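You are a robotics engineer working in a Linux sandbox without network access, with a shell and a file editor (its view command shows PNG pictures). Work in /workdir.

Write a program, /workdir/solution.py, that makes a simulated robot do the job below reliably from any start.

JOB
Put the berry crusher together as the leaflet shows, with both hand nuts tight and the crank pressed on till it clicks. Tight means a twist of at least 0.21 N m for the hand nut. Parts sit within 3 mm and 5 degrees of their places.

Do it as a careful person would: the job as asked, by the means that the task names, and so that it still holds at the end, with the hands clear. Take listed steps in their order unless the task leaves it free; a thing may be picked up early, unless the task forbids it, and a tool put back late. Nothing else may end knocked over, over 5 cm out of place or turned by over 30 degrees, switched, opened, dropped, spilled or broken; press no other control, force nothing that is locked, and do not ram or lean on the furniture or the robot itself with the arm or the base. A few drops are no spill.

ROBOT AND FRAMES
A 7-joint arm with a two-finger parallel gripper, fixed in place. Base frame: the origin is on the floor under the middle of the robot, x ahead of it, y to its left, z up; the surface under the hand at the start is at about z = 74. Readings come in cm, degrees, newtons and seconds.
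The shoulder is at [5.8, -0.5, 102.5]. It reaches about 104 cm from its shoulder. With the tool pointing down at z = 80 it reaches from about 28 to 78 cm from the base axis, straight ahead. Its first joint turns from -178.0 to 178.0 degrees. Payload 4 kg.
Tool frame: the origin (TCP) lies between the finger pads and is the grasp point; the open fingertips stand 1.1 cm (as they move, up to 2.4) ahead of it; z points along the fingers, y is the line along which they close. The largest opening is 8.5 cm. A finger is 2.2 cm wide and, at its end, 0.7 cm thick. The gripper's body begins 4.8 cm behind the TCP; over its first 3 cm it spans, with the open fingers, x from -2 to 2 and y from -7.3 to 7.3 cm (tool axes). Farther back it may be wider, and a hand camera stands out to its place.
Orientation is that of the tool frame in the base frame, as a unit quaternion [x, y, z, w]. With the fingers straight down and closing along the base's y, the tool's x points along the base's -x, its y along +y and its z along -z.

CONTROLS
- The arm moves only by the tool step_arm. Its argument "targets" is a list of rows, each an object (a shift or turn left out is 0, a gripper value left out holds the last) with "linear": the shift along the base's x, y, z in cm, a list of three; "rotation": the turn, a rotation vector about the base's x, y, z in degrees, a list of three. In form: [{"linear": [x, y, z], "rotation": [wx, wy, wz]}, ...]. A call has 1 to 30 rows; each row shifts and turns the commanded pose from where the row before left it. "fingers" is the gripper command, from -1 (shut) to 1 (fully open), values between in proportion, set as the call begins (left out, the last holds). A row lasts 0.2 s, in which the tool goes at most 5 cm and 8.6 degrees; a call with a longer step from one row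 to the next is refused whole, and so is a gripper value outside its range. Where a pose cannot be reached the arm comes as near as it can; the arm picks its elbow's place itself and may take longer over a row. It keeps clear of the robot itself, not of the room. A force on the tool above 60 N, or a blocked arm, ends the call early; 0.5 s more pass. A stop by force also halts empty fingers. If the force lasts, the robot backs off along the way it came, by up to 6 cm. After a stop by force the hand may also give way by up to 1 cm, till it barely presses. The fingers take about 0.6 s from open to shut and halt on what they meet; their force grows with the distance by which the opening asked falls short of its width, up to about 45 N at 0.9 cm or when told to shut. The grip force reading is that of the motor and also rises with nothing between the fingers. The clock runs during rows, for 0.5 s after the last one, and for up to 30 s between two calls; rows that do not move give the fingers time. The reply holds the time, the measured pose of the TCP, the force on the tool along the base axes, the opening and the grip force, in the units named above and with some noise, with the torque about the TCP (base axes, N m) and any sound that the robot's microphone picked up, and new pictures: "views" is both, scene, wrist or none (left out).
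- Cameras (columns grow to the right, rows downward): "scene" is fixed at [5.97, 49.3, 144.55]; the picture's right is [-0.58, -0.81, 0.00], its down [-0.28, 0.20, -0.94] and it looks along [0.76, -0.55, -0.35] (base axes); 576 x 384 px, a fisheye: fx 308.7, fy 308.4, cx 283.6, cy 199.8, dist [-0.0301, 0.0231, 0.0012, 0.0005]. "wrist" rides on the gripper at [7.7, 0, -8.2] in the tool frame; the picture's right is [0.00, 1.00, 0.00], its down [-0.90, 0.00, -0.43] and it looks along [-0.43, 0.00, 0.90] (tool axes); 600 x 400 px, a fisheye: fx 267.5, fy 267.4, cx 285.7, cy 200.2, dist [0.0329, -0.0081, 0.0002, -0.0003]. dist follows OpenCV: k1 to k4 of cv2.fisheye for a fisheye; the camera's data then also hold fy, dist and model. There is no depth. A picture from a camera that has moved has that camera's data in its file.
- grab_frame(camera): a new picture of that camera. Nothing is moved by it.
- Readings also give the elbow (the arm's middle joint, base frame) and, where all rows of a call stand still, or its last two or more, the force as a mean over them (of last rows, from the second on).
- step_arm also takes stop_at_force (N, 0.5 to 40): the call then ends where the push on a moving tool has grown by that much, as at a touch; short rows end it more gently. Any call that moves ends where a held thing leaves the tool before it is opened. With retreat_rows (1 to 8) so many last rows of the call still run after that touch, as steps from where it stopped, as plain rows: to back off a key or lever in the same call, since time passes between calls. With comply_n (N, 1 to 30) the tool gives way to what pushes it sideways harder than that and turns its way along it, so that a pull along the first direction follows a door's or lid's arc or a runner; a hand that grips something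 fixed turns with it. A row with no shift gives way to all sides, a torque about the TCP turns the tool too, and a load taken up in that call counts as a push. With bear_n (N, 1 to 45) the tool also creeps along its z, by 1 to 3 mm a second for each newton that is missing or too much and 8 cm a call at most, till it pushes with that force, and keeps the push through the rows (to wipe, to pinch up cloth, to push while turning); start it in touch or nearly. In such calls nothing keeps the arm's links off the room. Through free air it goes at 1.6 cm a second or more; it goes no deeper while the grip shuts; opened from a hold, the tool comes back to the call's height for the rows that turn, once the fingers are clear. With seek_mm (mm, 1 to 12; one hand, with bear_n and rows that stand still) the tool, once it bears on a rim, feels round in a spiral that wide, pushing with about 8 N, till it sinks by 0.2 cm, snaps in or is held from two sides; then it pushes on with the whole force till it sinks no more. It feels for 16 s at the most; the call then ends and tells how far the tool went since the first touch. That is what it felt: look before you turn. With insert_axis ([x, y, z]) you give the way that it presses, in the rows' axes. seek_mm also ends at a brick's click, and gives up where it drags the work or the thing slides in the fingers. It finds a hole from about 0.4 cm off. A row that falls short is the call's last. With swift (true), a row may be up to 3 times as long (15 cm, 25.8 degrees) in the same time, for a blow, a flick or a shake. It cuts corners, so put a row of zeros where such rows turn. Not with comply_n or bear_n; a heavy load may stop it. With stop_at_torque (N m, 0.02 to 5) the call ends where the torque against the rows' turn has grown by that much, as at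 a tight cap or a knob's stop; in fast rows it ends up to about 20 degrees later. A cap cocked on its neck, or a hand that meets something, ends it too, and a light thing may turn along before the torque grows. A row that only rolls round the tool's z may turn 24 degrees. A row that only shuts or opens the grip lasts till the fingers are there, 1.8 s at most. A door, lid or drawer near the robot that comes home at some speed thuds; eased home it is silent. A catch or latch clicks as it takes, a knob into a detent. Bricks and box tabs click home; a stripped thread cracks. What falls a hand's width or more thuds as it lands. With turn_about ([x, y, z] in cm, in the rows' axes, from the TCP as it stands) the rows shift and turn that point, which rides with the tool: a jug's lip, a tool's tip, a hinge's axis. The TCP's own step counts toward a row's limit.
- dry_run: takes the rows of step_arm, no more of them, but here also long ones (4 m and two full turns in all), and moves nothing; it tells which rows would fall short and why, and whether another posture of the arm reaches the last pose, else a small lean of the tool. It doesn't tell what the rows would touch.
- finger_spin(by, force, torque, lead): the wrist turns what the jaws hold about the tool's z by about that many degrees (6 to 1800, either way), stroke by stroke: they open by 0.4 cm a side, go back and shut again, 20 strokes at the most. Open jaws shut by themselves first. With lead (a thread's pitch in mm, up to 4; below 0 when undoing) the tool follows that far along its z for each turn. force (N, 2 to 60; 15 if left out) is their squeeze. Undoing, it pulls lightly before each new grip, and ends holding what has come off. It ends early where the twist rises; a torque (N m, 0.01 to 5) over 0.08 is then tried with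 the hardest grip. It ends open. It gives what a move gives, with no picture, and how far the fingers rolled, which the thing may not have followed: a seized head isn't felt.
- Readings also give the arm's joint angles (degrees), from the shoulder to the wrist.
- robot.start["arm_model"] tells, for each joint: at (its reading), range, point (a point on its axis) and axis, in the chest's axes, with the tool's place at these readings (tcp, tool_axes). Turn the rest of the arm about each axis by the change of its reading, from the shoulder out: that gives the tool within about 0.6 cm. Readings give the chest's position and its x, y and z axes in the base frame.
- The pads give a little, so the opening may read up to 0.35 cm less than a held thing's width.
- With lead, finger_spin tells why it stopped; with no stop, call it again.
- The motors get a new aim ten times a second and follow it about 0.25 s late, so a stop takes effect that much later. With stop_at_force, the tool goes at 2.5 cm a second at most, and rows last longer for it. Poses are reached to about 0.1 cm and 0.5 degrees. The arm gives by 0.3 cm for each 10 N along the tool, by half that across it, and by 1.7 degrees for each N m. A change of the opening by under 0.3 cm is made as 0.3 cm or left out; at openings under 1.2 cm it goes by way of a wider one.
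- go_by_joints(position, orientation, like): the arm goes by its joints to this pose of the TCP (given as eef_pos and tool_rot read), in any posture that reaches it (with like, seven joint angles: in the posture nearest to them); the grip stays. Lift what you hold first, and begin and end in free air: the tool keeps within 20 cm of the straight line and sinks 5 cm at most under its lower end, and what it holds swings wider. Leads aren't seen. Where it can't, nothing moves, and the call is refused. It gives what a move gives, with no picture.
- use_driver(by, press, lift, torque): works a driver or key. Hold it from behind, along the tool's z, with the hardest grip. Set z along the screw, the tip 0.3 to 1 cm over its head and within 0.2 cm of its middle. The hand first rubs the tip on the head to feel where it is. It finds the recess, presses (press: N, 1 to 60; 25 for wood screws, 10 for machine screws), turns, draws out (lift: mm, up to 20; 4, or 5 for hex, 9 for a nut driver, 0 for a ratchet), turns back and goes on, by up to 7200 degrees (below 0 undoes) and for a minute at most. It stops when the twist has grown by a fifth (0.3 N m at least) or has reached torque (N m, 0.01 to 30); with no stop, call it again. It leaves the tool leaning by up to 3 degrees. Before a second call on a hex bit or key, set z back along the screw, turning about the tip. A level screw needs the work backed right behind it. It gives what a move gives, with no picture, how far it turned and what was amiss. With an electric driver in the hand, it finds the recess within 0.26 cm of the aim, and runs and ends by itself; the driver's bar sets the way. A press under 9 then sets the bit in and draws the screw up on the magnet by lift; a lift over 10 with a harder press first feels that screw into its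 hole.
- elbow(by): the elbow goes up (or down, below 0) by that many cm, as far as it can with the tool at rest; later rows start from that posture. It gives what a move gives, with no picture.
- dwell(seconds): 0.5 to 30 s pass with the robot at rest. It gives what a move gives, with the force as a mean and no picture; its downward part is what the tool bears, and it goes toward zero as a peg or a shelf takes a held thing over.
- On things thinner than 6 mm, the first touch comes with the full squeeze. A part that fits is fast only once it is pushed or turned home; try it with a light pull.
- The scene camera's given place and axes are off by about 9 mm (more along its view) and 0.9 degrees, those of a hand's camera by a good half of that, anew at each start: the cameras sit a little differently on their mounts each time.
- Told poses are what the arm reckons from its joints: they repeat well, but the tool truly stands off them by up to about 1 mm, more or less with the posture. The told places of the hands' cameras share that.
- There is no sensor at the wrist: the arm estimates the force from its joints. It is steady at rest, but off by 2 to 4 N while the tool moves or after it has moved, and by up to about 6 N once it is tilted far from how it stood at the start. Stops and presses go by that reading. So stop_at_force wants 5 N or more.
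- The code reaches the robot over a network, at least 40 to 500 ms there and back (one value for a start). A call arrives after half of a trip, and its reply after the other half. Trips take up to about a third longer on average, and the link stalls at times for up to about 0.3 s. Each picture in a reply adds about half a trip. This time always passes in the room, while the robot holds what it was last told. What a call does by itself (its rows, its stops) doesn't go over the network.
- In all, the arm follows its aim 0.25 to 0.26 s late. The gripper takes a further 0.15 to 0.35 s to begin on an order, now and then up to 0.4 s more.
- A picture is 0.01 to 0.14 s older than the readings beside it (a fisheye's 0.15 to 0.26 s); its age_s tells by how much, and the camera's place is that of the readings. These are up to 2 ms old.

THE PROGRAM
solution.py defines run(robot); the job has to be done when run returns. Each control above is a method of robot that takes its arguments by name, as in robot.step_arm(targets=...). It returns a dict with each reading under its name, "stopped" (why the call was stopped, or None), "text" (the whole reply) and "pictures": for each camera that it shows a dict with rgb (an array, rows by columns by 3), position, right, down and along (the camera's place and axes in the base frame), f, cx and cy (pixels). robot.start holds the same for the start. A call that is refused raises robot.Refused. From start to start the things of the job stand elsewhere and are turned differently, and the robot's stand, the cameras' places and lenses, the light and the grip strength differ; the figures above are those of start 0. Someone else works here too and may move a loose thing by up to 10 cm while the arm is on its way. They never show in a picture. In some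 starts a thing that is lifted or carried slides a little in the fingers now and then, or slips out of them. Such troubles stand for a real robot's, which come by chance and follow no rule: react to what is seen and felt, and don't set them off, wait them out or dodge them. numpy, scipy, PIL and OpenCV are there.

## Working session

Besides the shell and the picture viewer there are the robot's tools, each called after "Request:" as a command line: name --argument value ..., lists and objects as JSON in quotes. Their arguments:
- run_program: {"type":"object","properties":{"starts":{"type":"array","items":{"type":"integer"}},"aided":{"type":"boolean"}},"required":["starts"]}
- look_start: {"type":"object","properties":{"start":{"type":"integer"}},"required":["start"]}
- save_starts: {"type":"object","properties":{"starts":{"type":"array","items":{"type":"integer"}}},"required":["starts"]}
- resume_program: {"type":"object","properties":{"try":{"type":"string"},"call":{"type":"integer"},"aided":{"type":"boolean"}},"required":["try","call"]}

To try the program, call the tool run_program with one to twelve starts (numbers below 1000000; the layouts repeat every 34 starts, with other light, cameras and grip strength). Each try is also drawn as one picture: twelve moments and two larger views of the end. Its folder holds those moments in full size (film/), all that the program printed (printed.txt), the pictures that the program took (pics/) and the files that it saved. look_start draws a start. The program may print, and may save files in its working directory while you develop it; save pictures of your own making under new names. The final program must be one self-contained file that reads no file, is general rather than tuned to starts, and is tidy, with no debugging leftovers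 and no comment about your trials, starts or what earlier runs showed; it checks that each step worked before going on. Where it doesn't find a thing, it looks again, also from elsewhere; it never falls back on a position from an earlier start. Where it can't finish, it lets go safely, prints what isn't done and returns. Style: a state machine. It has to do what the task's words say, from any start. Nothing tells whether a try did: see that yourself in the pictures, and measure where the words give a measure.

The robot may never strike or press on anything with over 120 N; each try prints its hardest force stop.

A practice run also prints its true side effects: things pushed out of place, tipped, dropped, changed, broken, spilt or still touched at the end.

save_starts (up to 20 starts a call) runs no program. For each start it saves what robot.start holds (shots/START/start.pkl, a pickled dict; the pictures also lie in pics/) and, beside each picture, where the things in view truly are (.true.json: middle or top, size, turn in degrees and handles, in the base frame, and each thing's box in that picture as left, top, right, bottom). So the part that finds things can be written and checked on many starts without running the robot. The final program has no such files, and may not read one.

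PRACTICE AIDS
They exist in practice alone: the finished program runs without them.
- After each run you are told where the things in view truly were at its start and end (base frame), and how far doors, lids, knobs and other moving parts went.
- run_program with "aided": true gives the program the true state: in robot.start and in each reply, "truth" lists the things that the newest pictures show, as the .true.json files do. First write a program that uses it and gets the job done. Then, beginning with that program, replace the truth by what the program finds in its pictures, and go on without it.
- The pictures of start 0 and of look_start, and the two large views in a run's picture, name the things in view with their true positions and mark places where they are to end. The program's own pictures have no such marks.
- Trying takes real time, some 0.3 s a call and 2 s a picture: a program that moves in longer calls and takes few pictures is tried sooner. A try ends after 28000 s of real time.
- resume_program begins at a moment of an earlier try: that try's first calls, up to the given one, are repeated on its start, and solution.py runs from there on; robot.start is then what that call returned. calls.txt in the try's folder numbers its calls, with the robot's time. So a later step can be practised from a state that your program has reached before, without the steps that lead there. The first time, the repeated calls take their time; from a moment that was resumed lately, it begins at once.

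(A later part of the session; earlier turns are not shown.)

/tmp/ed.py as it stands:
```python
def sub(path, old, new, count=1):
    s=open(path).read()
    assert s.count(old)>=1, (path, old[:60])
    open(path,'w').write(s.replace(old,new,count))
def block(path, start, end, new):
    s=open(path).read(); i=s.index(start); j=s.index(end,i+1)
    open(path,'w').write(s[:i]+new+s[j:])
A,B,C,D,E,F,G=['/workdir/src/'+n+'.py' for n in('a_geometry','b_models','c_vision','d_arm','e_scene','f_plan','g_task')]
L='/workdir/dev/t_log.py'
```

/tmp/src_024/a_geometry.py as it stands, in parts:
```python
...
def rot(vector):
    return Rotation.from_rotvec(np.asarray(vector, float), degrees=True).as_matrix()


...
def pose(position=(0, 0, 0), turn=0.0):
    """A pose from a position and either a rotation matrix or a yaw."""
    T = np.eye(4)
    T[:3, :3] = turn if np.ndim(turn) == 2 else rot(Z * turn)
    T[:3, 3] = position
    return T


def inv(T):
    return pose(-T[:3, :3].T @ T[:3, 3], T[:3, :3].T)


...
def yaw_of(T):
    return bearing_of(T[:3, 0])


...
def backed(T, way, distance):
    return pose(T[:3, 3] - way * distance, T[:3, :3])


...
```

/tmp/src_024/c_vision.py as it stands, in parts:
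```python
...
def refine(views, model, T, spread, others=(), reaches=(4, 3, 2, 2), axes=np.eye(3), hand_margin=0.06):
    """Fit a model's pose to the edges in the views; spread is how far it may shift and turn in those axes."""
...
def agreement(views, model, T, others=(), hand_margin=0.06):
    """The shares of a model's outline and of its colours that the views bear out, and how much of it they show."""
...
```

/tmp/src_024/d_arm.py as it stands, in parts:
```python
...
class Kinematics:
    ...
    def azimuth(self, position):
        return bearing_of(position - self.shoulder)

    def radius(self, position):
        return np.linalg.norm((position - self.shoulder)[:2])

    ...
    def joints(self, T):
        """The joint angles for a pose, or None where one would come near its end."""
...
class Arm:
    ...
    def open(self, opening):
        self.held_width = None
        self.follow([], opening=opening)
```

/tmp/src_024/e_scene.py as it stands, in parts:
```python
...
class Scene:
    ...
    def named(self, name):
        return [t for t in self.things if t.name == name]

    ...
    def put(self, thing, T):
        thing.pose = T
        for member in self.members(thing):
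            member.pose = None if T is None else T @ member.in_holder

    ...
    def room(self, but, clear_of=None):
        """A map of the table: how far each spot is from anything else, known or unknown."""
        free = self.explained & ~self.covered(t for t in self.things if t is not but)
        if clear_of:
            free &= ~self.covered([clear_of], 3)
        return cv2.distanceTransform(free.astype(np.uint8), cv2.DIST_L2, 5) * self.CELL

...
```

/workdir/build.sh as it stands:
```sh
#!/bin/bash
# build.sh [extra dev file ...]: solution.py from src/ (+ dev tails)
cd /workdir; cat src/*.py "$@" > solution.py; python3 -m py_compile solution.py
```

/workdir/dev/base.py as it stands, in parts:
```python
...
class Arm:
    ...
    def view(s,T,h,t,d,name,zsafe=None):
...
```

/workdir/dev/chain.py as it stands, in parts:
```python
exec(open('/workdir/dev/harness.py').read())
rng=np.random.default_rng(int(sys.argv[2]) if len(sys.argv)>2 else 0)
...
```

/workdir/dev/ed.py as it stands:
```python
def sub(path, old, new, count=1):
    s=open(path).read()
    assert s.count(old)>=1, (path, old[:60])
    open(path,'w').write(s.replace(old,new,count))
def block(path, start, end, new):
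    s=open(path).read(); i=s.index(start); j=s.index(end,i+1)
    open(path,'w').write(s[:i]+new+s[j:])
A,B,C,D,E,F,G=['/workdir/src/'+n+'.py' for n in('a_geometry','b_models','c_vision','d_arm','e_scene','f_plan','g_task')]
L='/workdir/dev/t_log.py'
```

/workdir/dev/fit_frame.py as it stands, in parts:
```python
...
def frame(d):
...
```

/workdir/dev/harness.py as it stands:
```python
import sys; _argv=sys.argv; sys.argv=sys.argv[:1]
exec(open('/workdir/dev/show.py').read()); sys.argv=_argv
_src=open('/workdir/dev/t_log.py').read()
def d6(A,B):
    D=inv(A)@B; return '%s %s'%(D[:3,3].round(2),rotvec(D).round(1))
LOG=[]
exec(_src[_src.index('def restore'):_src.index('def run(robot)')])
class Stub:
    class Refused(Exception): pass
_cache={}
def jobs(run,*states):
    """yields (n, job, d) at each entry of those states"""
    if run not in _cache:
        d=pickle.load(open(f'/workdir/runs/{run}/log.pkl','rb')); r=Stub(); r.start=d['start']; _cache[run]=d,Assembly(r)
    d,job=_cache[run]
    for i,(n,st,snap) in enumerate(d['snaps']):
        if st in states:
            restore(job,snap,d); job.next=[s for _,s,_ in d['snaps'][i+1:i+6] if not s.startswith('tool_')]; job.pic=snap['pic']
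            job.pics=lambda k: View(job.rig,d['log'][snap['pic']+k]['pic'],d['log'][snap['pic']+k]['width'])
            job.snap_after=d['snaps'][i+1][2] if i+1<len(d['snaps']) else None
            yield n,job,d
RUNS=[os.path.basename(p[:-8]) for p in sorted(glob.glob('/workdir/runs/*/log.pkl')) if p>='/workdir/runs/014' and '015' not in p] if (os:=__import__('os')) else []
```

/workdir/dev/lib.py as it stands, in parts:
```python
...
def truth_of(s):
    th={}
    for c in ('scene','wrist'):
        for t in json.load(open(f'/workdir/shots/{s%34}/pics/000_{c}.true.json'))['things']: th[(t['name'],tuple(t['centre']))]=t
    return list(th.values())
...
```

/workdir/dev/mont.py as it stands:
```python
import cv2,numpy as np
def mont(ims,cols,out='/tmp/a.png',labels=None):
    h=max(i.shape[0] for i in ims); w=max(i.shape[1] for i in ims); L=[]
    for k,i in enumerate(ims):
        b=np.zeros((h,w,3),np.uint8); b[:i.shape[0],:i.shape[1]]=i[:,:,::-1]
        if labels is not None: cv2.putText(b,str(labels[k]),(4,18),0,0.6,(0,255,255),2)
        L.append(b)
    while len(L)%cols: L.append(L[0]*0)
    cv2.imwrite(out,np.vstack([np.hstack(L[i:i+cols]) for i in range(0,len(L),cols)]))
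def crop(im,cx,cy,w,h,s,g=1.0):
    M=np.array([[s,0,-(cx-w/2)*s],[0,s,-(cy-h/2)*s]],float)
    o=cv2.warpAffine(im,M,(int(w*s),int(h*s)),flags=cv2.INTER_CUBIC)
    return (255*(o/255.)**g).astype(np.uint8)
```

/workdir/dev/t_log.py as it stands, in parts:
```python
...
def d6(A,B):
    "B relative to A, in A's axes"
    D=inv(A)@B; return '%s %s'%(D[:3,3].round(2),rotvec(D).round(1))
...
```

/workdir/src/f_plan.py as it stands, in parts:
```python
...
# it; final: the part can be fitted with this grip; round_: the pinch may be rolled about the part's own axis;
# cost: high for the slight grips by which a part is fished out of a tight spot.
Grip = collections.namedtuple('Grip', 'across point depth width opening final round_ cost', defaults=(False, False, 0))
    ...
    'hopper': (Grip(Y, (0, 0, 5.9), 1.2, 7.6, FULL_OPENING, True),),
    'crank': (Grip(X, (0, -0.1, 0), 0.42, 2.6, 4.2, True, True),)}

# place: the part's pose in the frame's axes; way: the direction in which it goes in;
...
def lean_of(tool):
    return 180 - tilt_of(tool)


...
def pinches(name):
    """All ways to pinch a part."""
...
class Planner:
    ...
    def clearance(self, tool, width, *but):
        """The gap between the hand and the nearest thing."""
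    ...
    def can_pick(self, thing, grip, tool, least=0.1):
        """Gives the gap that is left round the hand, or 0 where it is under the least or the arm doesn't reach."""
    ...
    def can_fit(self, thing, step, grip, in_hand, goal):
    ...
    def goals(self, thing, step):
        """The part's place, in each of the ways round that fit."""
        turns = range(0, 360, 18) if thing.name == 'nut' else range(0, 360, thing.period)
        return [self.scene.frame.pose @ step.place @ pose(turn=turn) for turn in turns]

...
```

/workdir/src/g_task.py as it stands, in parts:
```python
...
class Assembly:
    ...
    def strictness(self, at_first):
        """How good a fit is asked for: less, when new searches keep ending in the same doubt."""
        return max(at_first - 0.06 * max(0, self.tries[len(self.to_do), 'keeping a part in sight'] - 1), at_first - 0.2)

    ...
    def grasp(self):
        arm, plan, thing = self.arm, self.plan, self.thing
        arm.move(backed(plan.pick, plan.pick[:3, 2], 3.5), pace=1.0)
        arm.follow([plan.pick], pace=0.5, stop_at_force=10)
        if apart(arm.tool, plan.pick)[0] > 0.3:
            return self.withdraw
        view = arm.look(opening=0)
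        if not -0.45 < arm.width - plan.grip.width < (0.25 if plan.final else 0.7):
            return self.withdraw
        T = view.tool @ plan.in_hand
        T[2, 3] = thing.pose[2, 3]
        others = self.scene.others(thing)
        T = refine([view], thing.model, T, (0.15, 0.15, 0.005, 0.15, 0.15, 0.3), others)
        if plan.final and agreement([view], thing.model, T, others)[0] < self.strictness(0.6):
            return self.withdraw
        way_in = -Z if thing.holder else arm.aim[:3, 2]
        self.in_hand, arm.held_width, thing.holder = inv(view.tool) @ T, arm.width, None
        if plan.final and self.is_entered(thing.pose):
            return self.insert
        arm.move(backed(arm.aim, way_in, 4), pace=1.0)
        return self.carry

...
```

View /workdir/runs/026_start28/film.png

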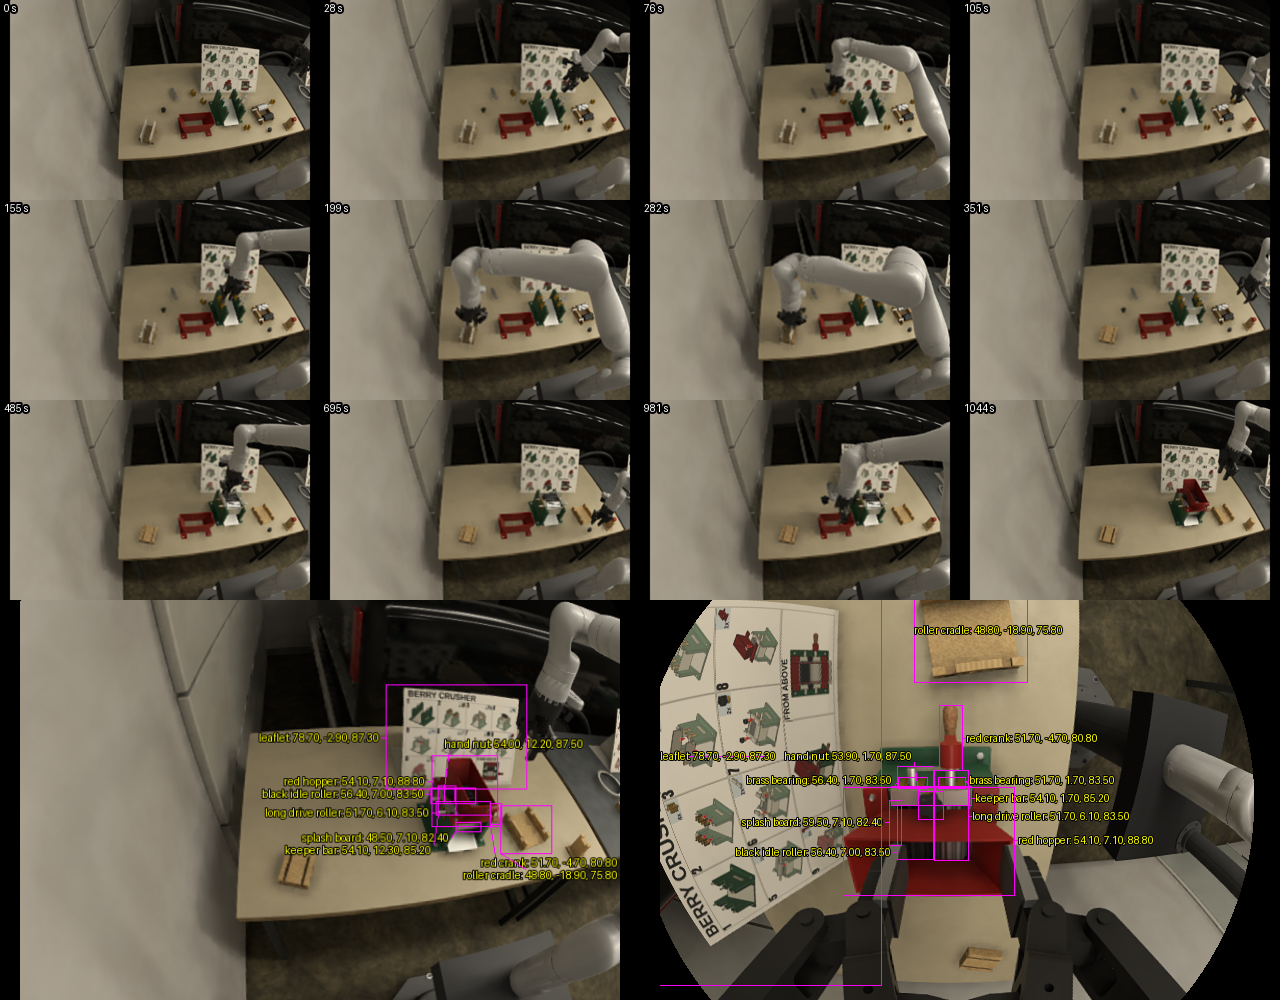

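```bash
cd /workdir; cat dev/show.py; python3 dev/show.py 026_start28 67 97 -o -z; cp /tmp/a.png /tmp/b.png;  python3 dev/show.py 026_start33 112 131 -o -z; python3 -c "
from PIL import Image
a=Image.open('/tmp/a.png');b=Image.open('/tmp/b.png');c=Image.new('RGB',(max(a.width,b.width),a.height+b.height));c.paste(b,(0,0));c.paste(a,(0,b.height));c.save('/tmp/a.png')"
```

```text
"""show.py RUN n1 n2 ... [-z]: pictures of calls with overlays"""
exec(open('/workdir/dev/lib.py').read())
def load_log(run):
    d=pickle.load(open(glob.glob(f'/workdir/runs/{run}/log.pkl')[0],'rb'))
    rig=Rig.__new__(Rig); rig.told=d['told']; rig.camera=d['camera'].copy(); rig.table_z=d['F'][2,3]; rig.table_colour=d['colour']
    for e in d['log']: e['view']=View(rig,e['pic'],e['width'])
    return d,{e['n']:e for e in d['log']}
def scene_at(e):
    sc=Scene(np.array([5.8,-0.5,102.5]))
    for t,T,f in zip(sc.things,e['poses'],e['fitted']): t.pose=T; t.fitted=f
    return sc
if __name__=='__main__' and len(sys.argv)>1:
    d,L=load_log(sys.argv[1]); ns=[a for a in sys.argv[2:] if not a.startswith('-') or a[1:].isdigit()]; ims=[]; lab=[]
    for a in ns:
        n=list(L)[int(a)] if a.startswith('-') else min(L,key=lambda k:abs(k-int(a)))
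        e=L[n]; v=e['view']; sc=scene_at(e); items=[]
        if '-o' in sys.argv and e['thing'] is not None:
            t=sc.things[e['thing']]; T=v.tool@e['in_hand'] if e['in_hand'] is not None and e['state'] in('align','carry','insert','press','unjam','tool_hovering','tool_at_mouth') else t.pose
            if T is not None: items=[(t.model,T)]
        if '-z' in sys.argv: ims.append(overlay(v,items,2)[200:750,250:950])
        else: ims.append(overlay(v,items))
        lab.append('%d %s'%(n,e['state']))
    mont(ims,min(len(ims),2 if '-z' in sys.argv and len(ims)<5 else 3),labels=lab)
```

View /tmp/a.png

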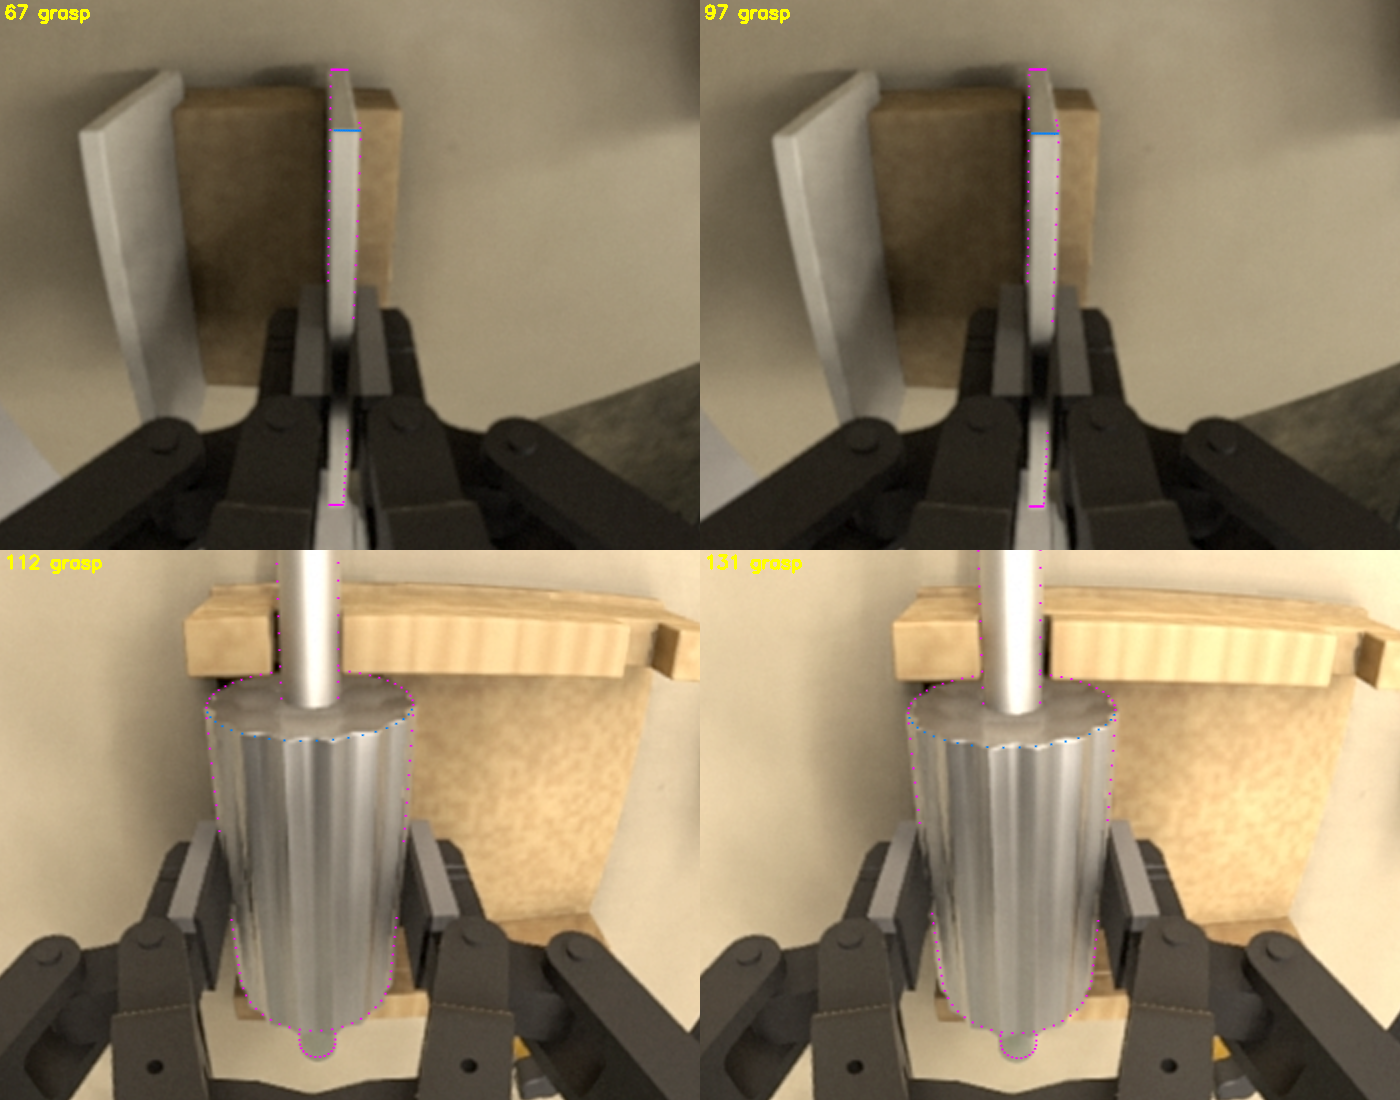

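```bash
cd /workdir; cat > /tmp/t15.py <<'EOF'
exec(open('/workdir/dev/harness.py').read())
res=collections.defaultdict(list)
for run in RUNS:
  if run<'019' or run[:3] in('023','024','025','020'): continue
  try:
   for n,job,d in jobs(run,'grasp'):
    if not job.plan.final: continue
    try: view=job.pics(1)
    except IndexError: continue
    e=d['log'][job.pic+1]
    if e['state']!='grasp': continue
    plan,thing=job.plan,job.thing
    if not -0.45<e['width']-plan.grip.width<0.25: continue
    T = view.tool @ plan.in_hand; T[2, 3] = thing.pose[2, 3]
    others = job.scene.others(thing)
    T = refine([view], thing.model, T, (0.15, 0.15, 0.005, 0.15, 0.15, 0.3), others)
    a=agreement([view], thing.model, T, others)
    res[thing.name].append((round(float(a[0]),2),round(float(a[1]),2),run[:3]+'_'+run[9:],e['n'],job.next[0][:4]))
  except Exception as e: print(run,repr(e))
  _cache.clear()
for k,v in res.items():
    v.sort(); print(k,len(v),np.percentile([x[0] for x in v],[10,50,90]).round(2),v[:7])
EOF
python3 /tmp/t15.py
cat > /tmp/t16.py <<'EOF'
exec(open('/workdir/dev/harness.py').read())
for n,job,d in jobs('026_start29','choose'):
    if n!=185: continue
    t=job.scene.named('crank')[0]; P=job.planner; K=job.kinematics; step=job.step
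    print('radius',K.radius(t.pose[:3,3]),'az',K.azimuth(t.pose[:3,3]),'yaw',yaw_of(t.pose),t.pose[:3,3],'frame',job.scene.frame.pose[:3,3],yaw_of(job.scene.frame.pose))
    goal=P.goals(t,step)[0]
    for p in pinches('crank'):
        tool=t.pose@p.tool
        if lean_of(tool)>57: continue
        g=P.can_pick(t,p.grip,tool); easy=all(map(K.is_easy,(tool,backed(tool,-Z,4),backed(tool,tool[:3,2],6))))
        if easy: print(p.tool[:3,2].round(2),p.tool[:3,0].round(1),'gap %.2f'%g,'clear %.2f'%P.clearance(tool,p.grip.opening,t),'joints',K.joints(tool) is not None,'fit',P.can_fit(t,step,p.grip,inv(p.aligned),goal),'%.2f'%P.clearance(goal@p.aligned,3.4,t), round(lean_of(goal@p.aligned)))
EOF
python3 /tmp/t16.py | head -80
```

```text
bearing 129 [0.8  0.87 0.93] [(0.74, 0.92, '022_22', 73, 'carr'), (0.75, 0.92, '026_29', 21, 'carr'), (0.75, 0.97, '019_37', 32, 'carr'), (0.76, 0.84, '021_52', 56, 'carr'), (0.78, 0.8, '019_38', 41, 'carr'), (0.79, 0.7, '021_51', 66, 'carr'), (0.79, 0.76, '019_59', 35, 'carr')]
board 50 [0.66 0.91 0.99] [(0.43, 0.45, '026_28', 87, 'with'), (0.54, 0.44, '026_28', 67, 'with'), (0.54, 0.44, '026_28', 97, 'carr'), (0.55, 0.44, '026_28', 77, 'with'), (0.56, 0.59, '019_44', 104, 'with'), (0.67, 0.66, '019_44', 82, 'carr'), (0.72, 0.38, '026_31', 77, 'carr')]
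idle roller 22 [0.61 0.71 0.77] [(0.57, 0.86, '021_78', 91, 'with'), (0.61, 0.85, '021_78', 103, 'carr'), (0.61, 0.87, '019_60', 86, 'carr'), (0.63, 0.86, '021_52', 141, 'carr'), (0.65, 0.84, '019_46', 100, 'carr'), (0.66, 0.86, '026_28', 124, 'carr'), (0.66, 0.89, '026_31', 102, 'carr')]
drive roller 23 [0.6  0.74 0.82] [(0.5, 0.61, '026_33', 121, 'with'), (0.58, 0.62, '026_33', 131, 'carr'), (0.59, 0.59, '026_33', 112, 'with'), (0.62, 0.67, '021_52', 152, 'carr'), (0.62, 0.69, '019_46', 111, 'carr'), (0.63, 0.57, '021_78', 115, 'carr'), (0.65, 0.7, '026_29', 101, 'carr')]
keeper 51 [0.82 0.91 0.98] [(0.74, 0.89, '021_78', 126, 'carr'), (0.77, 0.93, '019_60', 119, 'carr'), (0.78, 0.95, '019_41', 112, 'carr'), (0.79, 0.91, '022_8', 249, 'carr'), (0.82, 0.95, '021_52', 174, 'carr'), (0.82, 0.95, '021_52', 243, 'carr'), (0.84, 0.9, '019_37', 166, 'carr')]
nut 25 [0.78 0.85 0.93] [(0.75, 0.58, '026_28', 170, 'carr'), (0.78, 0.59, '026_29', 134, 'carr'), (0.78, 0.62, '021_78', 148, 'carr'), (0.78, 0.66, '021_78', 177, 'carr'), (0.81, 0.56, '021_53', 159, 'carr'), (0.82, 0.64, '026_32', 163, 'carr'), (0.82, 0.71, '026_30', 165, 'carr')]
hopper 12 [0.66 0.74 0.86] [(0.55, 0.85, '026_28', 206, 'with'), (0.66, 0.84, '026_30', 183, 'carr'), (0.68, 0.88, '021_78', 195, 'carr'), (0.72, 0.86, '026_27', 198, 'carr'), (0.73, 0.87, '021_49', 184, 'carr'), (0.74, 0.81, '026_36', 207, 'carr'), (0.75, 0.81, '026_28', 219, 'carr')]
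crank 10 [0.8  0.88 0.95] [(0.75, 0.98, '026_33', 227, 'carr'), (0.81, 0.98, '021_49', 195, 'carr'), (0.82, 0.97, '026_30', 194, 'carr'), (0.86, 0.98, '026_31', 205, 'carr'), (0.88, 0.98, '021_51', 225, 'carr'), (0.89, 0.98, '026_36', 218, 'carr'), (0.9, 0.92, '026_27', 209, 'carr')]
radius 76.2771435551932 az -55.96720847193945 yaw -23.42491847216132 [ 48.69  -63.223  82.2  ] frame [ 58.936 -18.001  74.   ] 0.0028967310953949606
[ 0.48  0.31 -0.82] [-0.2  1.   0.3] gap 0.00 clear -0.33 joints True fit False 0.81 35
[ 0.49  0.21 -0.85] [-0.1  1.   0.2] gap 0.00 clear -0.29 joints True fit False 0.27 32
[ 0.34  0.1  -0.93] [-0.   1.   0.1] gap 0.00 clear -0.40 joints True fit True 0.02 21
[ 0.5   0.1  -0.86] [-0.1  1.   0.1] gap 0.00 clear -0.37 joints True fit False -0.05 31
[ 0.34  0.   -0.94] [0. 1. 0.] gap 0.00 clear -0.35 joints True fit True -0.01 20
[ 0.5   0.   -0.87] [0. 1. 0.] gap 0.00 clear -0.35 joints True fit False -0.03 30
[ 0.17 -0.1  -0.98] [ 0.   1.  -0.1] gap 0.00 clear -0.18 joints True fit True 0.78 12
[ 0.34 -0.1  -0.93] [ 0.   1.  -0.1] gap 0.00 clear -0.38 joints True fit False -0.12 21
[ 0.5  -0.1  -0.86] [ 0.1  1.  -0.1] gap 0.00 clear -0.33 joints True fit False -0.01 31
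[ 0.17 -0.21 -0.96] [ 0.   1.  -0.2] gap 0.00 clear -0.23 joints True fit True 0.09 16
[ 0.33 -0.21 -0.92] [ 0.1  1.  -0.2] gap 0.00 clear -0.32 joints True fit False -0.12 23
[ 0.49 -0.21 -0.85] [ 0.1  1.  -0.2] gap 0.00 clear -0.28 joints True fit False -0.09 32
[ 0.17 -0.31 -0.94] [ 0.1  1.  -0.3] gap 0.00 clear -0.29 joints True fit False -0.03 20
[ 0.33 -0.31 -0.89] [ 0.1  1.  -0.3] gap 0.00 clear -0.39 joints True fit False -0.12 27
[ 0.48 -0.31 -0.82] [ 0.2  1.  -0.3] gap 0.00 clear -0.34 joints True fit False -0.12 35
[ 0.   -0.41 -0.91] [ 0.   0.9 -0.4] gap 0.00 clear 0.02 joints True fit False -0.28 24
[ 0.16 -0.41 -0.9 ] [ 0.1  0.9 -0.4] gap 0.00 clear -0.34 joints True fit False -0.28 26
[ 0.31 -0.41 -0.86] [ 0.1  0.9 -0.4] gap 0.00 clear -0.35 joints True fit False -0.22 31
[ 0.   -0.5  -0.87] [ 0.   0.9 -0.5] gap 0.00 clear -0.02 joints True fit False -0.52 30
[ 0.15 -0.5  -0.85] [ 0.1  0.9 -0.5] gap 0.00 clear -0.38 joints True fit False -0.35 31
[ 0.3  -0.5  -0.81] [ 0.2  0.9 -0.5] gap 0.00 clear -0.27 joints True fit False -0.29 35
[ 0.   -0.59 -0.81] [ 0.   0.8 -0.6] gap 0.00 clear -0.06 joints True fit False -0.40 36
[ 0.14 -0.59 -0.8 ] [ 0.1  0.8 -0.6] gap 0.00 clear -0.39 joints True fit False -0.68 37
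[ 0.28 -0.59 -0.76] [ 0.2  0.8 -0.6] gap 0.00 clear -0.29 joints True fit False -0.37 40
[ 0.   -0.67 -0.74] [ 0.   0.7 -0.7] gap 0.00 clear -0.09 joints True fit False -0.71 42
[-0.13 -0.67 -0.73] [-0.1  0.7 -0.7] gap 0.00 clear -0.37 joints True fit False -0.71 43
[ 0.13 -0.67 -0.73] [ 0.1  0.7 -0.7] gap 0.00 clear -0.37 joints True fit False -0.71 43
[ 0.25 -0.67 -0.7 ] [ 0.2  0.7 -0.6] gap 0.00 clear -0.34 joints True fit False -0.71 46
[ 0.   -0.74 -0.67] [ 0.   0.7 -0.7] gap 0.00 clear -0.17 joints True fit False -1.09 48
[-0.12 -0.74 -0.66] [-0.1  0.7 -0.7] gap 0.00 clear -0.36 joints True fit False -1.09 49
[ 0.12 -0.74 -0.66] [ 0.1  0.7 -0.7] gap 0.00 clear -0.36 joints True fit False -1.09 49
[ 0.   -0.81 -0.59] [ 0.   0.6 -0.8] gap 0.00 clear -0.26 joints True fit False -1.12 54
[-0.1  -0.81 -0.58] [-0.1  0.6 -0.8] gap 0.00 clear -0.33 joints True fit False -1.11 55
[ 0.1  -0.81 -0.58] [ 0.1  0.6 -0.8] gap 0.00 clear -0.33 joints True fit False -1.11 55
[ 0.   -0.81 -0.59] [ 0.  -0.6  0.8] gap 0.00 clear -0.26 joints True fit False -1.20 54
[ 0.1  -0.81 -0.58] [-0.1 -0.6  0.8] gap 0.00 clear -0.34 joints True fit False -1.20 55
[-0.1  -0.81 -0.58] [ 0.1 -0.6  0.8] gap 0.00 clear -0.33 joints True fit False -1.20 55
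[ 0.   -0.74 -0.67] [ 0.  -0.7  0.7] gap 0.00 clear -0.17 joints True fit False -0.40 48
[ 0.12 -0.74 -0.66] [-0.1 -0.7  0.7] gap 0.00 clear -0.36 joints True fit False -0.69 49
[-0.12 -0.74 -0.66] [ 0.1 -0.7  0.7] gap 0.00 clear -0.36 joints True fit False -0.50 49
[ 0.   -0.67 -0.74] [ 0.  -0.7  0.7] gap 0.00 clear -0.09 joints True fit False -0.51 42
[ 0.13 -0.67 -0.73] [-0.1 -0.7  0.7] gap 0.00 clear -0.37 joints True fit False -0.50 43
[-0.13 -0.67 -0.73] [ 0.1 -0.7  0.7] gap 0.00 clear -0.37 joints True fit False -0.44 43
[ 0.25 -0.67 -0.7 ] [-0.2 -0.7  0.6] gap 0.00 clear -0.40 joints True fit False -0.53 46
[ 0.   -0.59 -0.81] [ 0.  -0.8  0.6] gap 0.00 clear -0.06 joints True fit False -0.29 36
[ 0.14 -0.59 -0.8 ] [-0.1 -0.8  0.6] gap 0.00 clear -0.39 joints True fit False -0.67 37
[ 0.28 -0.59 -0.76] [-0.2 -0.8  0.6] gap 0.00 clear -0.33 joints True fit False -0.33 40
[ 0.   -0.5  -0.87] [ 0.  -0.9  0.5] gap 0.00 clear -0.02 joints True fit False -0.13 30
[ 0.15 -0.5  -0.85] [-0.1 -0.9  0.5] gap 0.00 clear -0.38 joints True fit False -0.44 31
[ 0.3  -0.5  -0.81] [-0.2 -0.9  0.5] gap 0.00 clear -0.27 joints True fit False -0.30 35
[ 0.   -0.41 -0.91] [ 0.  -0.9  0.4] gap 0.00 clear 0.02 joints True fit False -0.28 24
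[ 0.16 -0.41 -0.9 ] [-0.1 -0.9  0.4] gap 0.00 clear -0.34 joints True fit False -0.15 26
[ 0.31 -0.41 -0.86] [-0.1 -0.9  0.4] gap 0.00 clear -0.35 joints True fit False -0.22 31
[ 0.17 -0.31 -0.94] [-0.1 -1.   0.3] gap 0.00 clear -0.29 joints True fit False -0.06 20
[ 0.33 -0.31 -0.89] [-0.1 -1.   0.3] gap 0.00 clear -0.39 joints True fit False -0.12 27
[ 0.48 -0.31 -0.82] [-0.2 -1.   0.3] gap 0.00 clear -0.40 joints True fit False 0.01 35
[ 0.17 -0.21 -0.96] [-0.  -1.   0.2] gap 0.00 clear -0.23 joints True fit True 0.29 16
[ 0.33 -0.21 -0.92] [-0.1 -1.   0.2] gap 0.00 clear -0.32 joints True fit False -0.13 23
[ 0.49 -0.21 -0.85] [-0.1 -1.   0.2] gap 0.00 clear -0.39 joints True fit False 0.05 32
[ 0.17 -0.1  -0.98] [-0.  -1.   0.1] gap 0.00 clear -0.18 joints True fit True 0.05 12
[ 0.34 -0.1  -0.93] [-0.  -1.   0.1] gap 0.00 clear -0.38 joints True fit False -0.12 21
[ 0.5  -0.1  -0.86] [-0.1 -1.   0.1] gap 0.00 clear -0.33 joints True fit False -0.15 31
[ 0.34  0.   -0.94] [ 0. -1.  0.] gap 0.00 clear -0.35 joints True fit False -0.15 20
[ 0.5   0.   -0.87] [ 0. -1.  0.] gap 0.00 clear -0.35 joints True fit False -0.15 30
[ 0.34  0.1  -0.93] [ 0.  -1.  -0.1] gap 0.00 clear -0.40 joints True fit True 0.91 21
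[ 0.5   0.1  -0.86] [ 0.1 -1.  -0.1] gap 0.00 clear -0.37 joints True fit True 0.91 31
[ 0.49  0.21 -0.85] [ 0.1 -1.  -0.2] gap 0.00 clear -0.29 joints True fit True 1.10 32
[ 0.48  0.31 -0.82] [ 0.2 -1.  -0.3] gap 0.00 clear -0.33 joints True fit False 1.09 35
```

```bash
cd /workdir; ls shots | wc -l; python3 - <<'EOF'
import glob,json,numpy as np,collections
R=collections.defaultdict(list)
for s in range(34):
    seen={}
    for f in glob.glob(f'/workdir/shots/{s}/**/*.true.json',recursive=True):
        d=json.load(open(f))
        L=d if isinstance(d,list) else d.get('things',d)
        for t in L:
            m=t.get('middle') or t.get('top')
            seen[(t['name'],tuple(np.round(m)))]=t
    for (n,_),t in seen.items():
        m=np.array(t.get('middle') or t.get('top')); az=np.degrees(np.arctan2(m[1]+.5,m[0]-5.8))
        R[n].append((round(float(np.hypot(m[0]-5.8,m[1]+.5)),1),round(float(az)),t.get('turn',t.get('turned')),s))
for n,v in R.items():
    v.sort(); print(n,len(v),v[:2],v[-5:])
print(t)
EOF
```

```text
34AttributeError: 'NoneType' object has no attribute 'rint'

The above exception was the direct cause of the following exception:

Traceback (most recent call last):
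  File "<stdin>", line 10, in <module>
TypeError: loop of ufunc does not support argument 0 of type NoneType which has no callable rint method
```

```bash
cd /workdir; f=$(ls shots/29/pics/*scene*.true.json); head -c 900 $f; grep -n "def truth_of" -A12 dev/lib.py
```

```text
{"time_s": 0.0, "things": [{"name": "brass bearing", "centre": [69.3, 13.7, 75.7], "size": [2.0, 3.1, 3.4], "yaw": 159.0, "tilt": 0, "foot_top_z": [74.0, 77.4], "box": [390, 50, 406, 69]}, {"name": "brass bearing", "centre": [50.0, 1.6, 75.7], "size": [2.0, 3.1, 3.4], "yaw": 153.0, "tilt": 0, "foot_top_z": [74.0, 77.4], "box": [322, 74, 338, 95]}, {"name": "brass bearing", "centre": [54.5, -32.2, 75.7], "size": [2.0, 3.1, 3.4], "yaw": 2.0, "tilt": 0, "foot_top_z": [74.0, 77.4], "box": [355, 213, 372, 236]}, {"name": "brass bearing", "centre": [45.1, -1.1, 75.7], "size": [2.0, 3.1, 3.4], "yaw": -14.0, "tilt": 0, "foot_top_z": [74.0, 77.4], "box": [303, 81, 317, 103]}, {"name": "splash board", "centre": [48.9, 21.3, 77.6], "size": [10.4, 0.5, 5.6], "yaw": 29.0, "tilt": 0, "foot_top_z": [74.8, 80.3], "box": [304, 17, 342, 43]}, {"name": "splash board", "centre": [51.0, 17.5, 77.6], "size": 18:def truth_of(s):
19-    th={}
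20-    for c in ('scene','wrist'):
21-        for t in json.load(open(f'/workdir/shots/{s%34}/pics/000_{c}.true.json'))['things']: th[(t['name'],tuple(t['centre']))]=t
22-    return list(th.values())
23-def true_items(s):
24-    """(name, model, pose) from saved truth"""
25-    global _M
26-    if '_M' not in globals(): _M=dict(b=bearing_model(),k=keeper_model(),n=nut_model(),h=hopper_model(),c=cradle_model(),r=rest_model(),s=stand_model(),bo=board_model(),cr=crank_model(),d=roller_model('steel',10.15),i=roller_model('black',8.15))
27-    out=[]
28-    for t in truth_of(s):
29-        c=np.array(t['centre']); y=t['yaw']; n=t['name']; f=np.r_[c[:2],74]
30-        if n=='brass bearing': out.append(('bearing',_M['b'],pose(f,y)))
```

```bash
cd /workdir; sed -n 30,50p dev/lib.py; python3 - <<'EOF'
import sys; sys.argv=sys.argv[:1]
exec(open('/workdir/dev/lib.py').read())
R=collections.defaultdict(list)
for s in range(34):
    for t in truth_of(s):
        m=np.array(t['centre']); az=np.degrees(np.arctan2(m[1]+.5,m[0]-5.8))
        R[t['name']].append((round(float(np.hypot(m[0]-5.8,m[1]+.5)),1),round(float(az)),t['yaw'],s))
for n,v in R.items():
    v.sort(); print(n,len(v),v[:2],v[-5:])
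EOF
```

```text
        if n=='brass bearing': out.append(('bearing',_M['b'],pose(f,y)))
        if n=='keeper bar': out.append(('keeper',_M['k'],pose(f,y)))
        if n=='hand nut': out.append(('nut',_M['n'],pose(f,y)))
        if n=='red hopper': out.append(('hopper',_M['h'],pose(f,y+90)))
        if n=='splash board': out.append(('board',_M['bo'],pose(f+[0,0,.8],y+90)))
        if n=='black idle roller': out.append(('idle',_M['i'],pose(c,y)))
        if n=='long drive roller': out.append(('drive',_M['d'],pose(c,y)@pose([0,1,0])))
        if n=='roller cradle': out.append(('cradle',_M['c'],pose(f,y+90)))
        if n=='board stand': out.append(('stand',_M['s'],pose(f,y)))
        if n=='crank rest': out.append(('rest',_M['r'],pose(f,y+90)@pose([0,0.42,0])))
    return out
brass bearing 135 [(28.6, 11, 56.0, 24), (30.3, 9, 121.0, 22)] [(77.9, 2, -178.0, 33), (79.6, -18, -55.0, 13), (79.8, -50, -104.0, 5), (80.9, 26, 101.0, 23), (81.1, 36, 10.0, 16)]
splash board 68 [(45.8, 74, 24.0, 33), (48.3, 27, 29.0, 29)] [(72.3, 40, -18.0, 11), (72.5, 47, 15.0, 23), (72.9, 35, -20.0, 19), (73.8, -3, -57.0, 13), (77.4, -1, -57.0, 13)]
long drive roller 34 [(50.5, -22, 9.0, 28), (53.5, -36, 2.0, 18)] [(74.1, -29, -19.0, 4), (75.0, -39, -2.0, 5), (76.2, -22, -15.0, 26), (77.6, -44, 9.0, 12), (78.0, -14, 21.0, 23)]
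black idle roller 34 [(43.7, -26, 9.0, 28), (47.2, -41, 2.0, 18)] [(66.4, -29, -19.0, 4), (68.4, -42, -2.0, 5), (68.5, -22, -15.0, 26), (71.2, -17, 21.0, 23), (72.5, -49, 9.0, 12)]
keeper bar 68 [(39.1, -33, -148.0, 22), (39.1, 19, 171.0, 10)] [(72.2, 27, 153.0, 11), (73.4, 29, 100.0, 28), (73.5, 27, 46.0, 22), (75.4, 20, -17.0, 1), (77.8, -19, -177.0, 1)]
red hopper 34 [(36.6, 3, 4.0, 12), (40.5, 25, -10.0, 15)] [(58.9, 27, 2.0, 11), (61.3, -3, 68.0, 29), (63.6, 30, -60.0, 8), (67.9, 26, -13.0, 23), (69.1, 21, 51.0, 21)]
hand nut 68 [(29.6, -5, 11.0, 15), (31.9, -1, 65.0, 22)] [(78.4, -28, 83.0, 1), (78.8, 48, -39.0, 8), (80.4, 36, -102.0, 10), (82.9, 18, 156.0, 16), (84.0, 24, 14.0, 11)]
red crank 34 [(47.8, 8, -25.0, 6), (49.2, -50, -87.0, 28)] [(71.2, -44, -129.0, 4), (71.8, -46, -55.0, 27), (72.2, -49, -108.0, 17), (73.4, -63, -95.0, 12), (77.0, -57, -114.0, 29)]
roller cradle 14 [(46.9, -23, -81.0, 28), (50.1, -38, -88.0, 18)] [(59.5, -29, -101.0, 17), (59.7, -34, -89.0, 25), (62.2, 5, -45.0, 7), (64.3, 0, -43.0, 33), (67.6, -15, -73.0, 16)]
crank rest 12 [(48.0, -49, -87.0, 28), (49.7, -42, -89.0, 30)] [(59.5, -30, -107.0, 23), (62.6, -45, -86.0, 2), (69.2, -41, -109.0, 32), (69.3, -7, -52.0, 7), (71.4, -48, -108.0, 17)]
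board stand 9 [(48.4, 24, -61.0, 29), (50.8, 29, -116.0, 21)] [(58.0, 94, -43.0, 6), (59.2, 36, -71.0, 14), (59.5, 50, -81.0, 22), (60.1, 39, -85.0, 3), (67.1, 36, -75.0, 1)]
leaflet 1 [(70.7, -2, -91.0, 15)] [(70.7, -2, -91.0, 15)]
```

```bash
cd /workdir; cat > /tmp/e2.py <<'EOF'
exec(open('/workdir/dev/ed.py').read())
sub(F,"""    'crank': (Grip(X, (0, -0.1, 0), 0.42, 2.6, 4.2, True, True),)}
""","""    'crank': tuple(Grip(X, (0, -0.1 - out, 0), 0.42, 2.6, 4.2 - 0.4 * out, True, True, 30 * out)
                   for out in (0, 0.6, 1.2, 1.5))}
""")
sub(F,"# cost: high for the slight grips by which a part is fished out of a tight spot.","# cost: grows as a grip gets slighter, as it must be where there is little room.")
sub(G,"""        if plan.final and agreement([view], thing.model, T, others)[0] < self.strictness(0.6):
""","""        enough = self.strictness(0.48 if thing.model.radius > 5 else 0.6)
        if plan.final and agreement([view], thing.model, T, others)[0] < enough:
""")
EOF
python3 /tmp/e2.py; ./build.sh dev/t_log.py; cat > /tmp/t16.py <<'EOF'
exec(open('/workdir/dev/harness.py').read())
for n,job,d in jobs('026_start29','choose'):
    if n!=185: continue
    print({t.name:round(t.model.radius,1) for t in job.scene.things})
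    t=job.scene.named('crank')[0]; P=job.planner; K=job.kinematics; step=job.step
    def show():
        t0=time.time(); c,p=P.plan(t,step)
        return '   --    ' if p is None else '%.1f/%2d,%3d'%(p.grip.point[1],np.degrees(np.arcsin(inv(p.in_hand)[0,2])),np.degrees(np.arcsin(inv(p.in_hand)[1,2])))
    print(show())
    for o in job.scene.things:
        if o.name=='cradle': o.pose=None
    for r in (68,71,74,77,80,83):
        row=[]
        for rel in (-20,0,15,30,45,60,75,90,110):
            az=-57; p=K.shoulder+rot(Z*az)@X*r; p[2]=74; job.scene.put(t.holder,pose(p,az+rel)); row.append(show())
        print(r,' | '.join(row))
EOF
python3 /tmp/t16.py
```

```text
{'frame': np.float64(14.3), 'leaflet': np.float64(25.9), 'hopper': np.float64(10.8), 'cradle': np.float64(8.9), 'crank rest': np.float64(5.7), 'board stand': np.float64(5.9), 'idle roller': np.float64(8.2), 'drive roller': np.float64(9.2), 'crank': np.float64(5.2), 'board': np.float64(5.9), 'bearing': np.float64(2.5), 'nut': np.float64(1.9), 'keeper': np.float64(4.8)}
   --    
68 -0.1/ 0,  0 | -0.1/ 0,  0 | -0.1/ 0,  0 | -0.1/ 0,  0 | -0.1/ 0,  0 | -0.1/ 0,  0 | -0.1/ 0,  0 | -0.1/ 0,  0 | -0.1/ 0,  0
71 -0.1/ 0, 12 | -1.6/ 9,  6 | -0.1/ 0,-12 | -0.1/ 0, -6 | -0.1/ 0, -6 | -0.1/ 0, -6 | -0.1/ 0, -6 | -0.1/ 0, -6 | -0.1/ 0, -6
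74 -0.7/ 0, 24 | -1.6/ 9,  6 | -1.6/10,  0 | -1.6/ 9, -6 | -0.1/ 0,-12 | -0.1/ 0,-12 | -0.1/ 0,-12 | -0.1/ 0,-12 | -0.1/ 0,-12
77 -1.6/ 9, 12 | -1.6/18, 18 |    --     |    --     |    --     | -1.3/ 0,-18 | -1.3/ 0,-18 | -1.3/ 0,-18 | -1.3/ 0,-18
80 -1.6/18, 18 | -1.6/18, 18 |    --     |    --     |    --     |    --     |    --     |    --     |    --    
83 -1.6/18, 18 |    --     |    --     |    --     |    --     |    --     |    --     |    --     |    --    
```

```bash
cd /workdir; cat > /tmp/e2.py <<'EOF'
exec(open('/workdir/dev/ed.py').read())
sub(F,"for out in (0, 0.6, 1.2, 1.5))}","for out in (0, 0.6, 1.2, 1.5, 1.7, 1.9))}")
sub(G,"0.48 if thing.model.radius > 5 else 0.6","0.48 if thing.model.radius > 5.5 else 0.6")
EOF
python3 /tmp/e2.py; ./build.sh dev/t_log.py; python3 /tmp/t16.py | tail -7; cat > /tmp/t17.py <<'EOF'
exec(open('/workdir/dev/harness.py').read())
for n,job,d in jobs('026_start29','choose'):
    if n!=185: continue
    t=job.scene.named('crank')[0]; P=job.planner; K=job.kinematics; step=job.step
    print(d6(t.holder.pose,t.pose), K.upper_arm,K.forearm,K.hand_length,K.limits[3])
    goal=P.goals(t,step)[0]
    for p in pinches('crank'):
        tool=t.pose@p.tool
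        if lean_of(tool)>24 or p.tool[1,0]>0 or p.grip.point[1]>-1: continue
        easy=all(map(K.is_easy,(tool,backed(tool,-Z,4),backed(tool,tool[:3,2],6))))
        if easy: print(p.grip.point[1],p.tool[:3,2].round(2),'clear %.2f'%P.clearance(tool,p.grip.opening,t),'fit',P.can_fit(t,step,p.grip,inv(p.aligned),goal),'%.2f'%P.clearance(goal@p.aligned,3.4,t), round(lean_of(goal@p.aligned)))
EOF
python3 /tmp/t17.py
```

```text
-2.0/19,  0
68 -0.1/ 0,  0 | -0.1/ 0,  0 | -0.1/ 0,  0 | -0.1/ 0,  0 | -0.1/ 0,  0 | -0.1/ 0,  0 | -0.1/ 0,  0 | -0.1/ 0,  0 | -0.1/ 0,  0
71 -0.1/ 0, 12 | -1.6/ 9,  6 | -0.1/ 0,-12 | -0.1/ 0, -6 | -0.1/ 0, -6 | -0.1/ 0, -6 | -0.1/ 0, -6 | -0.1/ 0, -6 | -0.1/ 0, -6
74 -0.7/ 0, 24 | -1.6/ 9,  6 | -1.6/10,  0 | -1.6/ 9, -6 | -0.1/ 0,-12 | -0.1/ 0,-12 | -0.1/ 0,-12 | -0.1/ 0,-12 | -0.1/ 0,-12
77 -1.8/ 9,  6 | -2.0/19,  6 | -2.0/19,  6 | -2.0/19,  0 | -1.8/ 9,-12 | -1.3/ 0,-18 | -1.3/ 0,-18 | -1.3/ 0,-18 | -1.3/ 0,-18
80 -2.0/19,  6 | -2.0/19,  6 | -2.0/19,  0 | -2.0/19, -6 |    --     | -2.0/ 9,-18 |    --     |    --     |    --    
83 -2.0/19, 11 | -2.0/29,  0 | -2.0/29,  0 | -2.0/29,  0 |    --     |    --     |    --     |    --     |    --    
[0.  0.  8.3] [0. 0. 0.] 42.07333267515516 31.43418972032428 30.950015811496748 [  2. 145.]
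-1.3 [ 0.17 -0.31 -0.94] clear -0.08 fit True 0.28 20
-1.3 [ 0.17 -0.21 -0.96] clear -0.03 fit False -0.07 16
-1.3 [ 0.33 -0.21 -0.92] clear -0.28 fit False -0.13 23
-1.3 [ 0.34 -0.1  -0.93] clear -0.21 fit True -0.02 21
-1.3 [ 0.34  0.   -0.94] clear -0.10 fit True 1.05 20
-1.3 [ 0.34  0.1  -0.93] clear -0.06 fit True 1.10 21
-1.6 [ 0.17 -0.31 -0.94] clear 0.04 fit True 0.13 20
-1.6 [ 0.17 -0.21 -0.96] clear 0.04 fit True 0.03 16
-1.6 [ 0.33 -0.21 -0.92] clear -0.03 fit False -0.13 23
-1.6 [ 0.34 -0.1  -0.93] clear 0.02 fit True 0.28 21
-1.6 [ 0.34  0.   -0.94] clear 0.03 fit True 1.10 20
-1.6 [ 0.34  0.1  -0.93] clear 0.05 fit True 1.11 21
-1.8 [ 0.17 -0.31 -0.94] clear 0.17 fit False -0.07 20
-1.8 [ 0.17 -0.21 -0.96] clear 0.22 fit True 0.05 16
-1.8 [ 0.33 -0.21 -0.92] clear 0.18 fit False -0.13 23
-1.8 [ 0.34 -0.1  -0.93] clear 0.20 fit True 0.48 21
-1.8 [ 0.34  0.   -0.94] clear 0.23 fit True 1.16 20
-2.0 [ 0.17 -0.31 -0.94] clear 0.37 fit False -0.08 20
-2.0 [ 0.17 -0.21 -0.96] clear 0.38 fit False -0.15 16
-2.0 [ 0.33 -0.21 -0.92] clear 0.28 fit False -0.15 23
-2.0 [ 0.34 -0.1  -0.93] clear 0.37 fit True 0.68 21
-2.0 [ 0.34  0.   -0.94] clear 0.43 fit True 1.27 20
```

```bash
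cd /workdir; sed -i 's/True, True, 30 \* out)/True, True, 70 * out)/' src/f_plan.py; ./build.sh dev/t_log.py; python3 /tmp/t16.py | tail -7;  printf '026_start29 185 choose\n' > dev/resume.txt
```

```text
-1.8/19,  0
68 -0.1/ 0,  0 | -0.1/ 0,  0 | -0.1/ 0,  0 | -0.1/ 0,  0 | -0.1/ 0,  0 | -0.1/ 0,  0 | -0.1/ 0,  0 | -0.1/ 0,  0 | -0.1/ 0,  0
71 -0.1/ 0, 12 | -1.3/ 9, 18 | -0.1/ 0,-12 | -0.1/ 0, -6 | -0.1/ 0, -6 | -0.1/ 0, -6 | -0.1/ 0, -6 | -0.1/ 0, -6 | -0.1/ 0, -6
74 -0.7/ 0, 24 | -1.3/ 9, 18 | -1.6/10,  0 | -1.3/ 0,-18 | -0.1/ 0,-12 | -0.1/ 0,-12 | -0.1/ 0,-12 | -0.1/ 0,-12 | -0.1/ 0,-12
77 -1.3/ 9, 18 | -1.8/19,  6 | -1.8/19,  6 | -1.8/19,  0 | -1.8/ 9,-12 | -1.3/ 0,-18 | -1.3/ 0,-18 | -1.3/ 0,-18 | -1.3/ 0,-18
80 -1.8/19,  6 | -1.8/19,  6 | -1.8/19,  0 | -1.8/19, -6 |    --     | -2.0/ 9,-18 |    --     |    --     |    --    
83 -1.6/18, 18 | -1.8/29,  0 | -1.8/29,  0 | -1.8/29,  0 |    --     |    --     |    --     |    --     |    --    
```

Request:
resume_program --try "026_start29" --call 185

```text
start 29: the program ran to its end; ended at 902 s after 15 calls; force stops 0; side effects: none; picture: runs/027_start29/film.png
truly, at the start (base frame, cm): brass bearing middle [69.3, 13.7, 75.7], turned 159.0 degrees; brass bearing middle [50.0, 1.6, 75.7], turned 153.0 degrees; brass bearing middle [54.5, -32.2, 75.7], turned 2.0 degrees; brass bearing middle [45.1, -1.1, 75.7], turned -14.0 degrees; splash board middle [48.9, 21.3, 77.6], turned 29.0 degrees; splash board middle [51.0, 17.5, 77.6], turned 29.0 degrees; long drive roller middle [60.8, -45.0, 77.2], turned -1.0 degrees; black idle roller middle [53.2, -43.9, 77.2], turned -1.0 degrees; keeper bar middle [43.9, -25.3, 74.9], turned 29.0 degrees; keeper bar middle [73.1, 21.9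, 74.9], turned -152.0 degrees; red hopper middle [67.0, -3.9, 77.6], turned 68.0 degrees; hand nut middle [46.7, -50.0, 75.3], turned -109.0 degrees; hand nut middle [39.9, 18.6, 75.3], turned 173.0 degrees; red crank middle [47.9, -65.0, 79.6], turned -114.0 degrees; board stand middle [49.9, 19.4, 75.2], turned -61.0 degrees
truly, at the end (base frame, cm): brass bearing middle [61.4, -23.3, 83.5], turned 90.0 degrees; brass bearing middle [56.7, -23.3, 83.5], turned -90.0 degrees; splash board middle [64.5, -18.1, 82.4], turned -90.0 degrees; long drive roller middle [56.7, -18.9, 83.5], turned 0.0 degrees; black idle roller middle [61.4, -18.1, 83.5], turned 0.0 degrees; keeper bar middle [59.1, -23.4, 85.2], turned 90.0 degrees; red hopper middle [59.1, -18.1, 88.8], turned 90.0 degrees; hand nut middle [59.0, -23.4, 87.5], turned -92.0 degrees; red crank middle [56.7, -29.7, 80.8], turned 2.0 degrees; roller cradle middle [57.0, -43.9, 75.8], turned -91.0 degrees; leaflet middle [92.7, -25.6, 87.3], turned -84.0 degrees
The berry crusher is put together.
left 0 cpu 4
```

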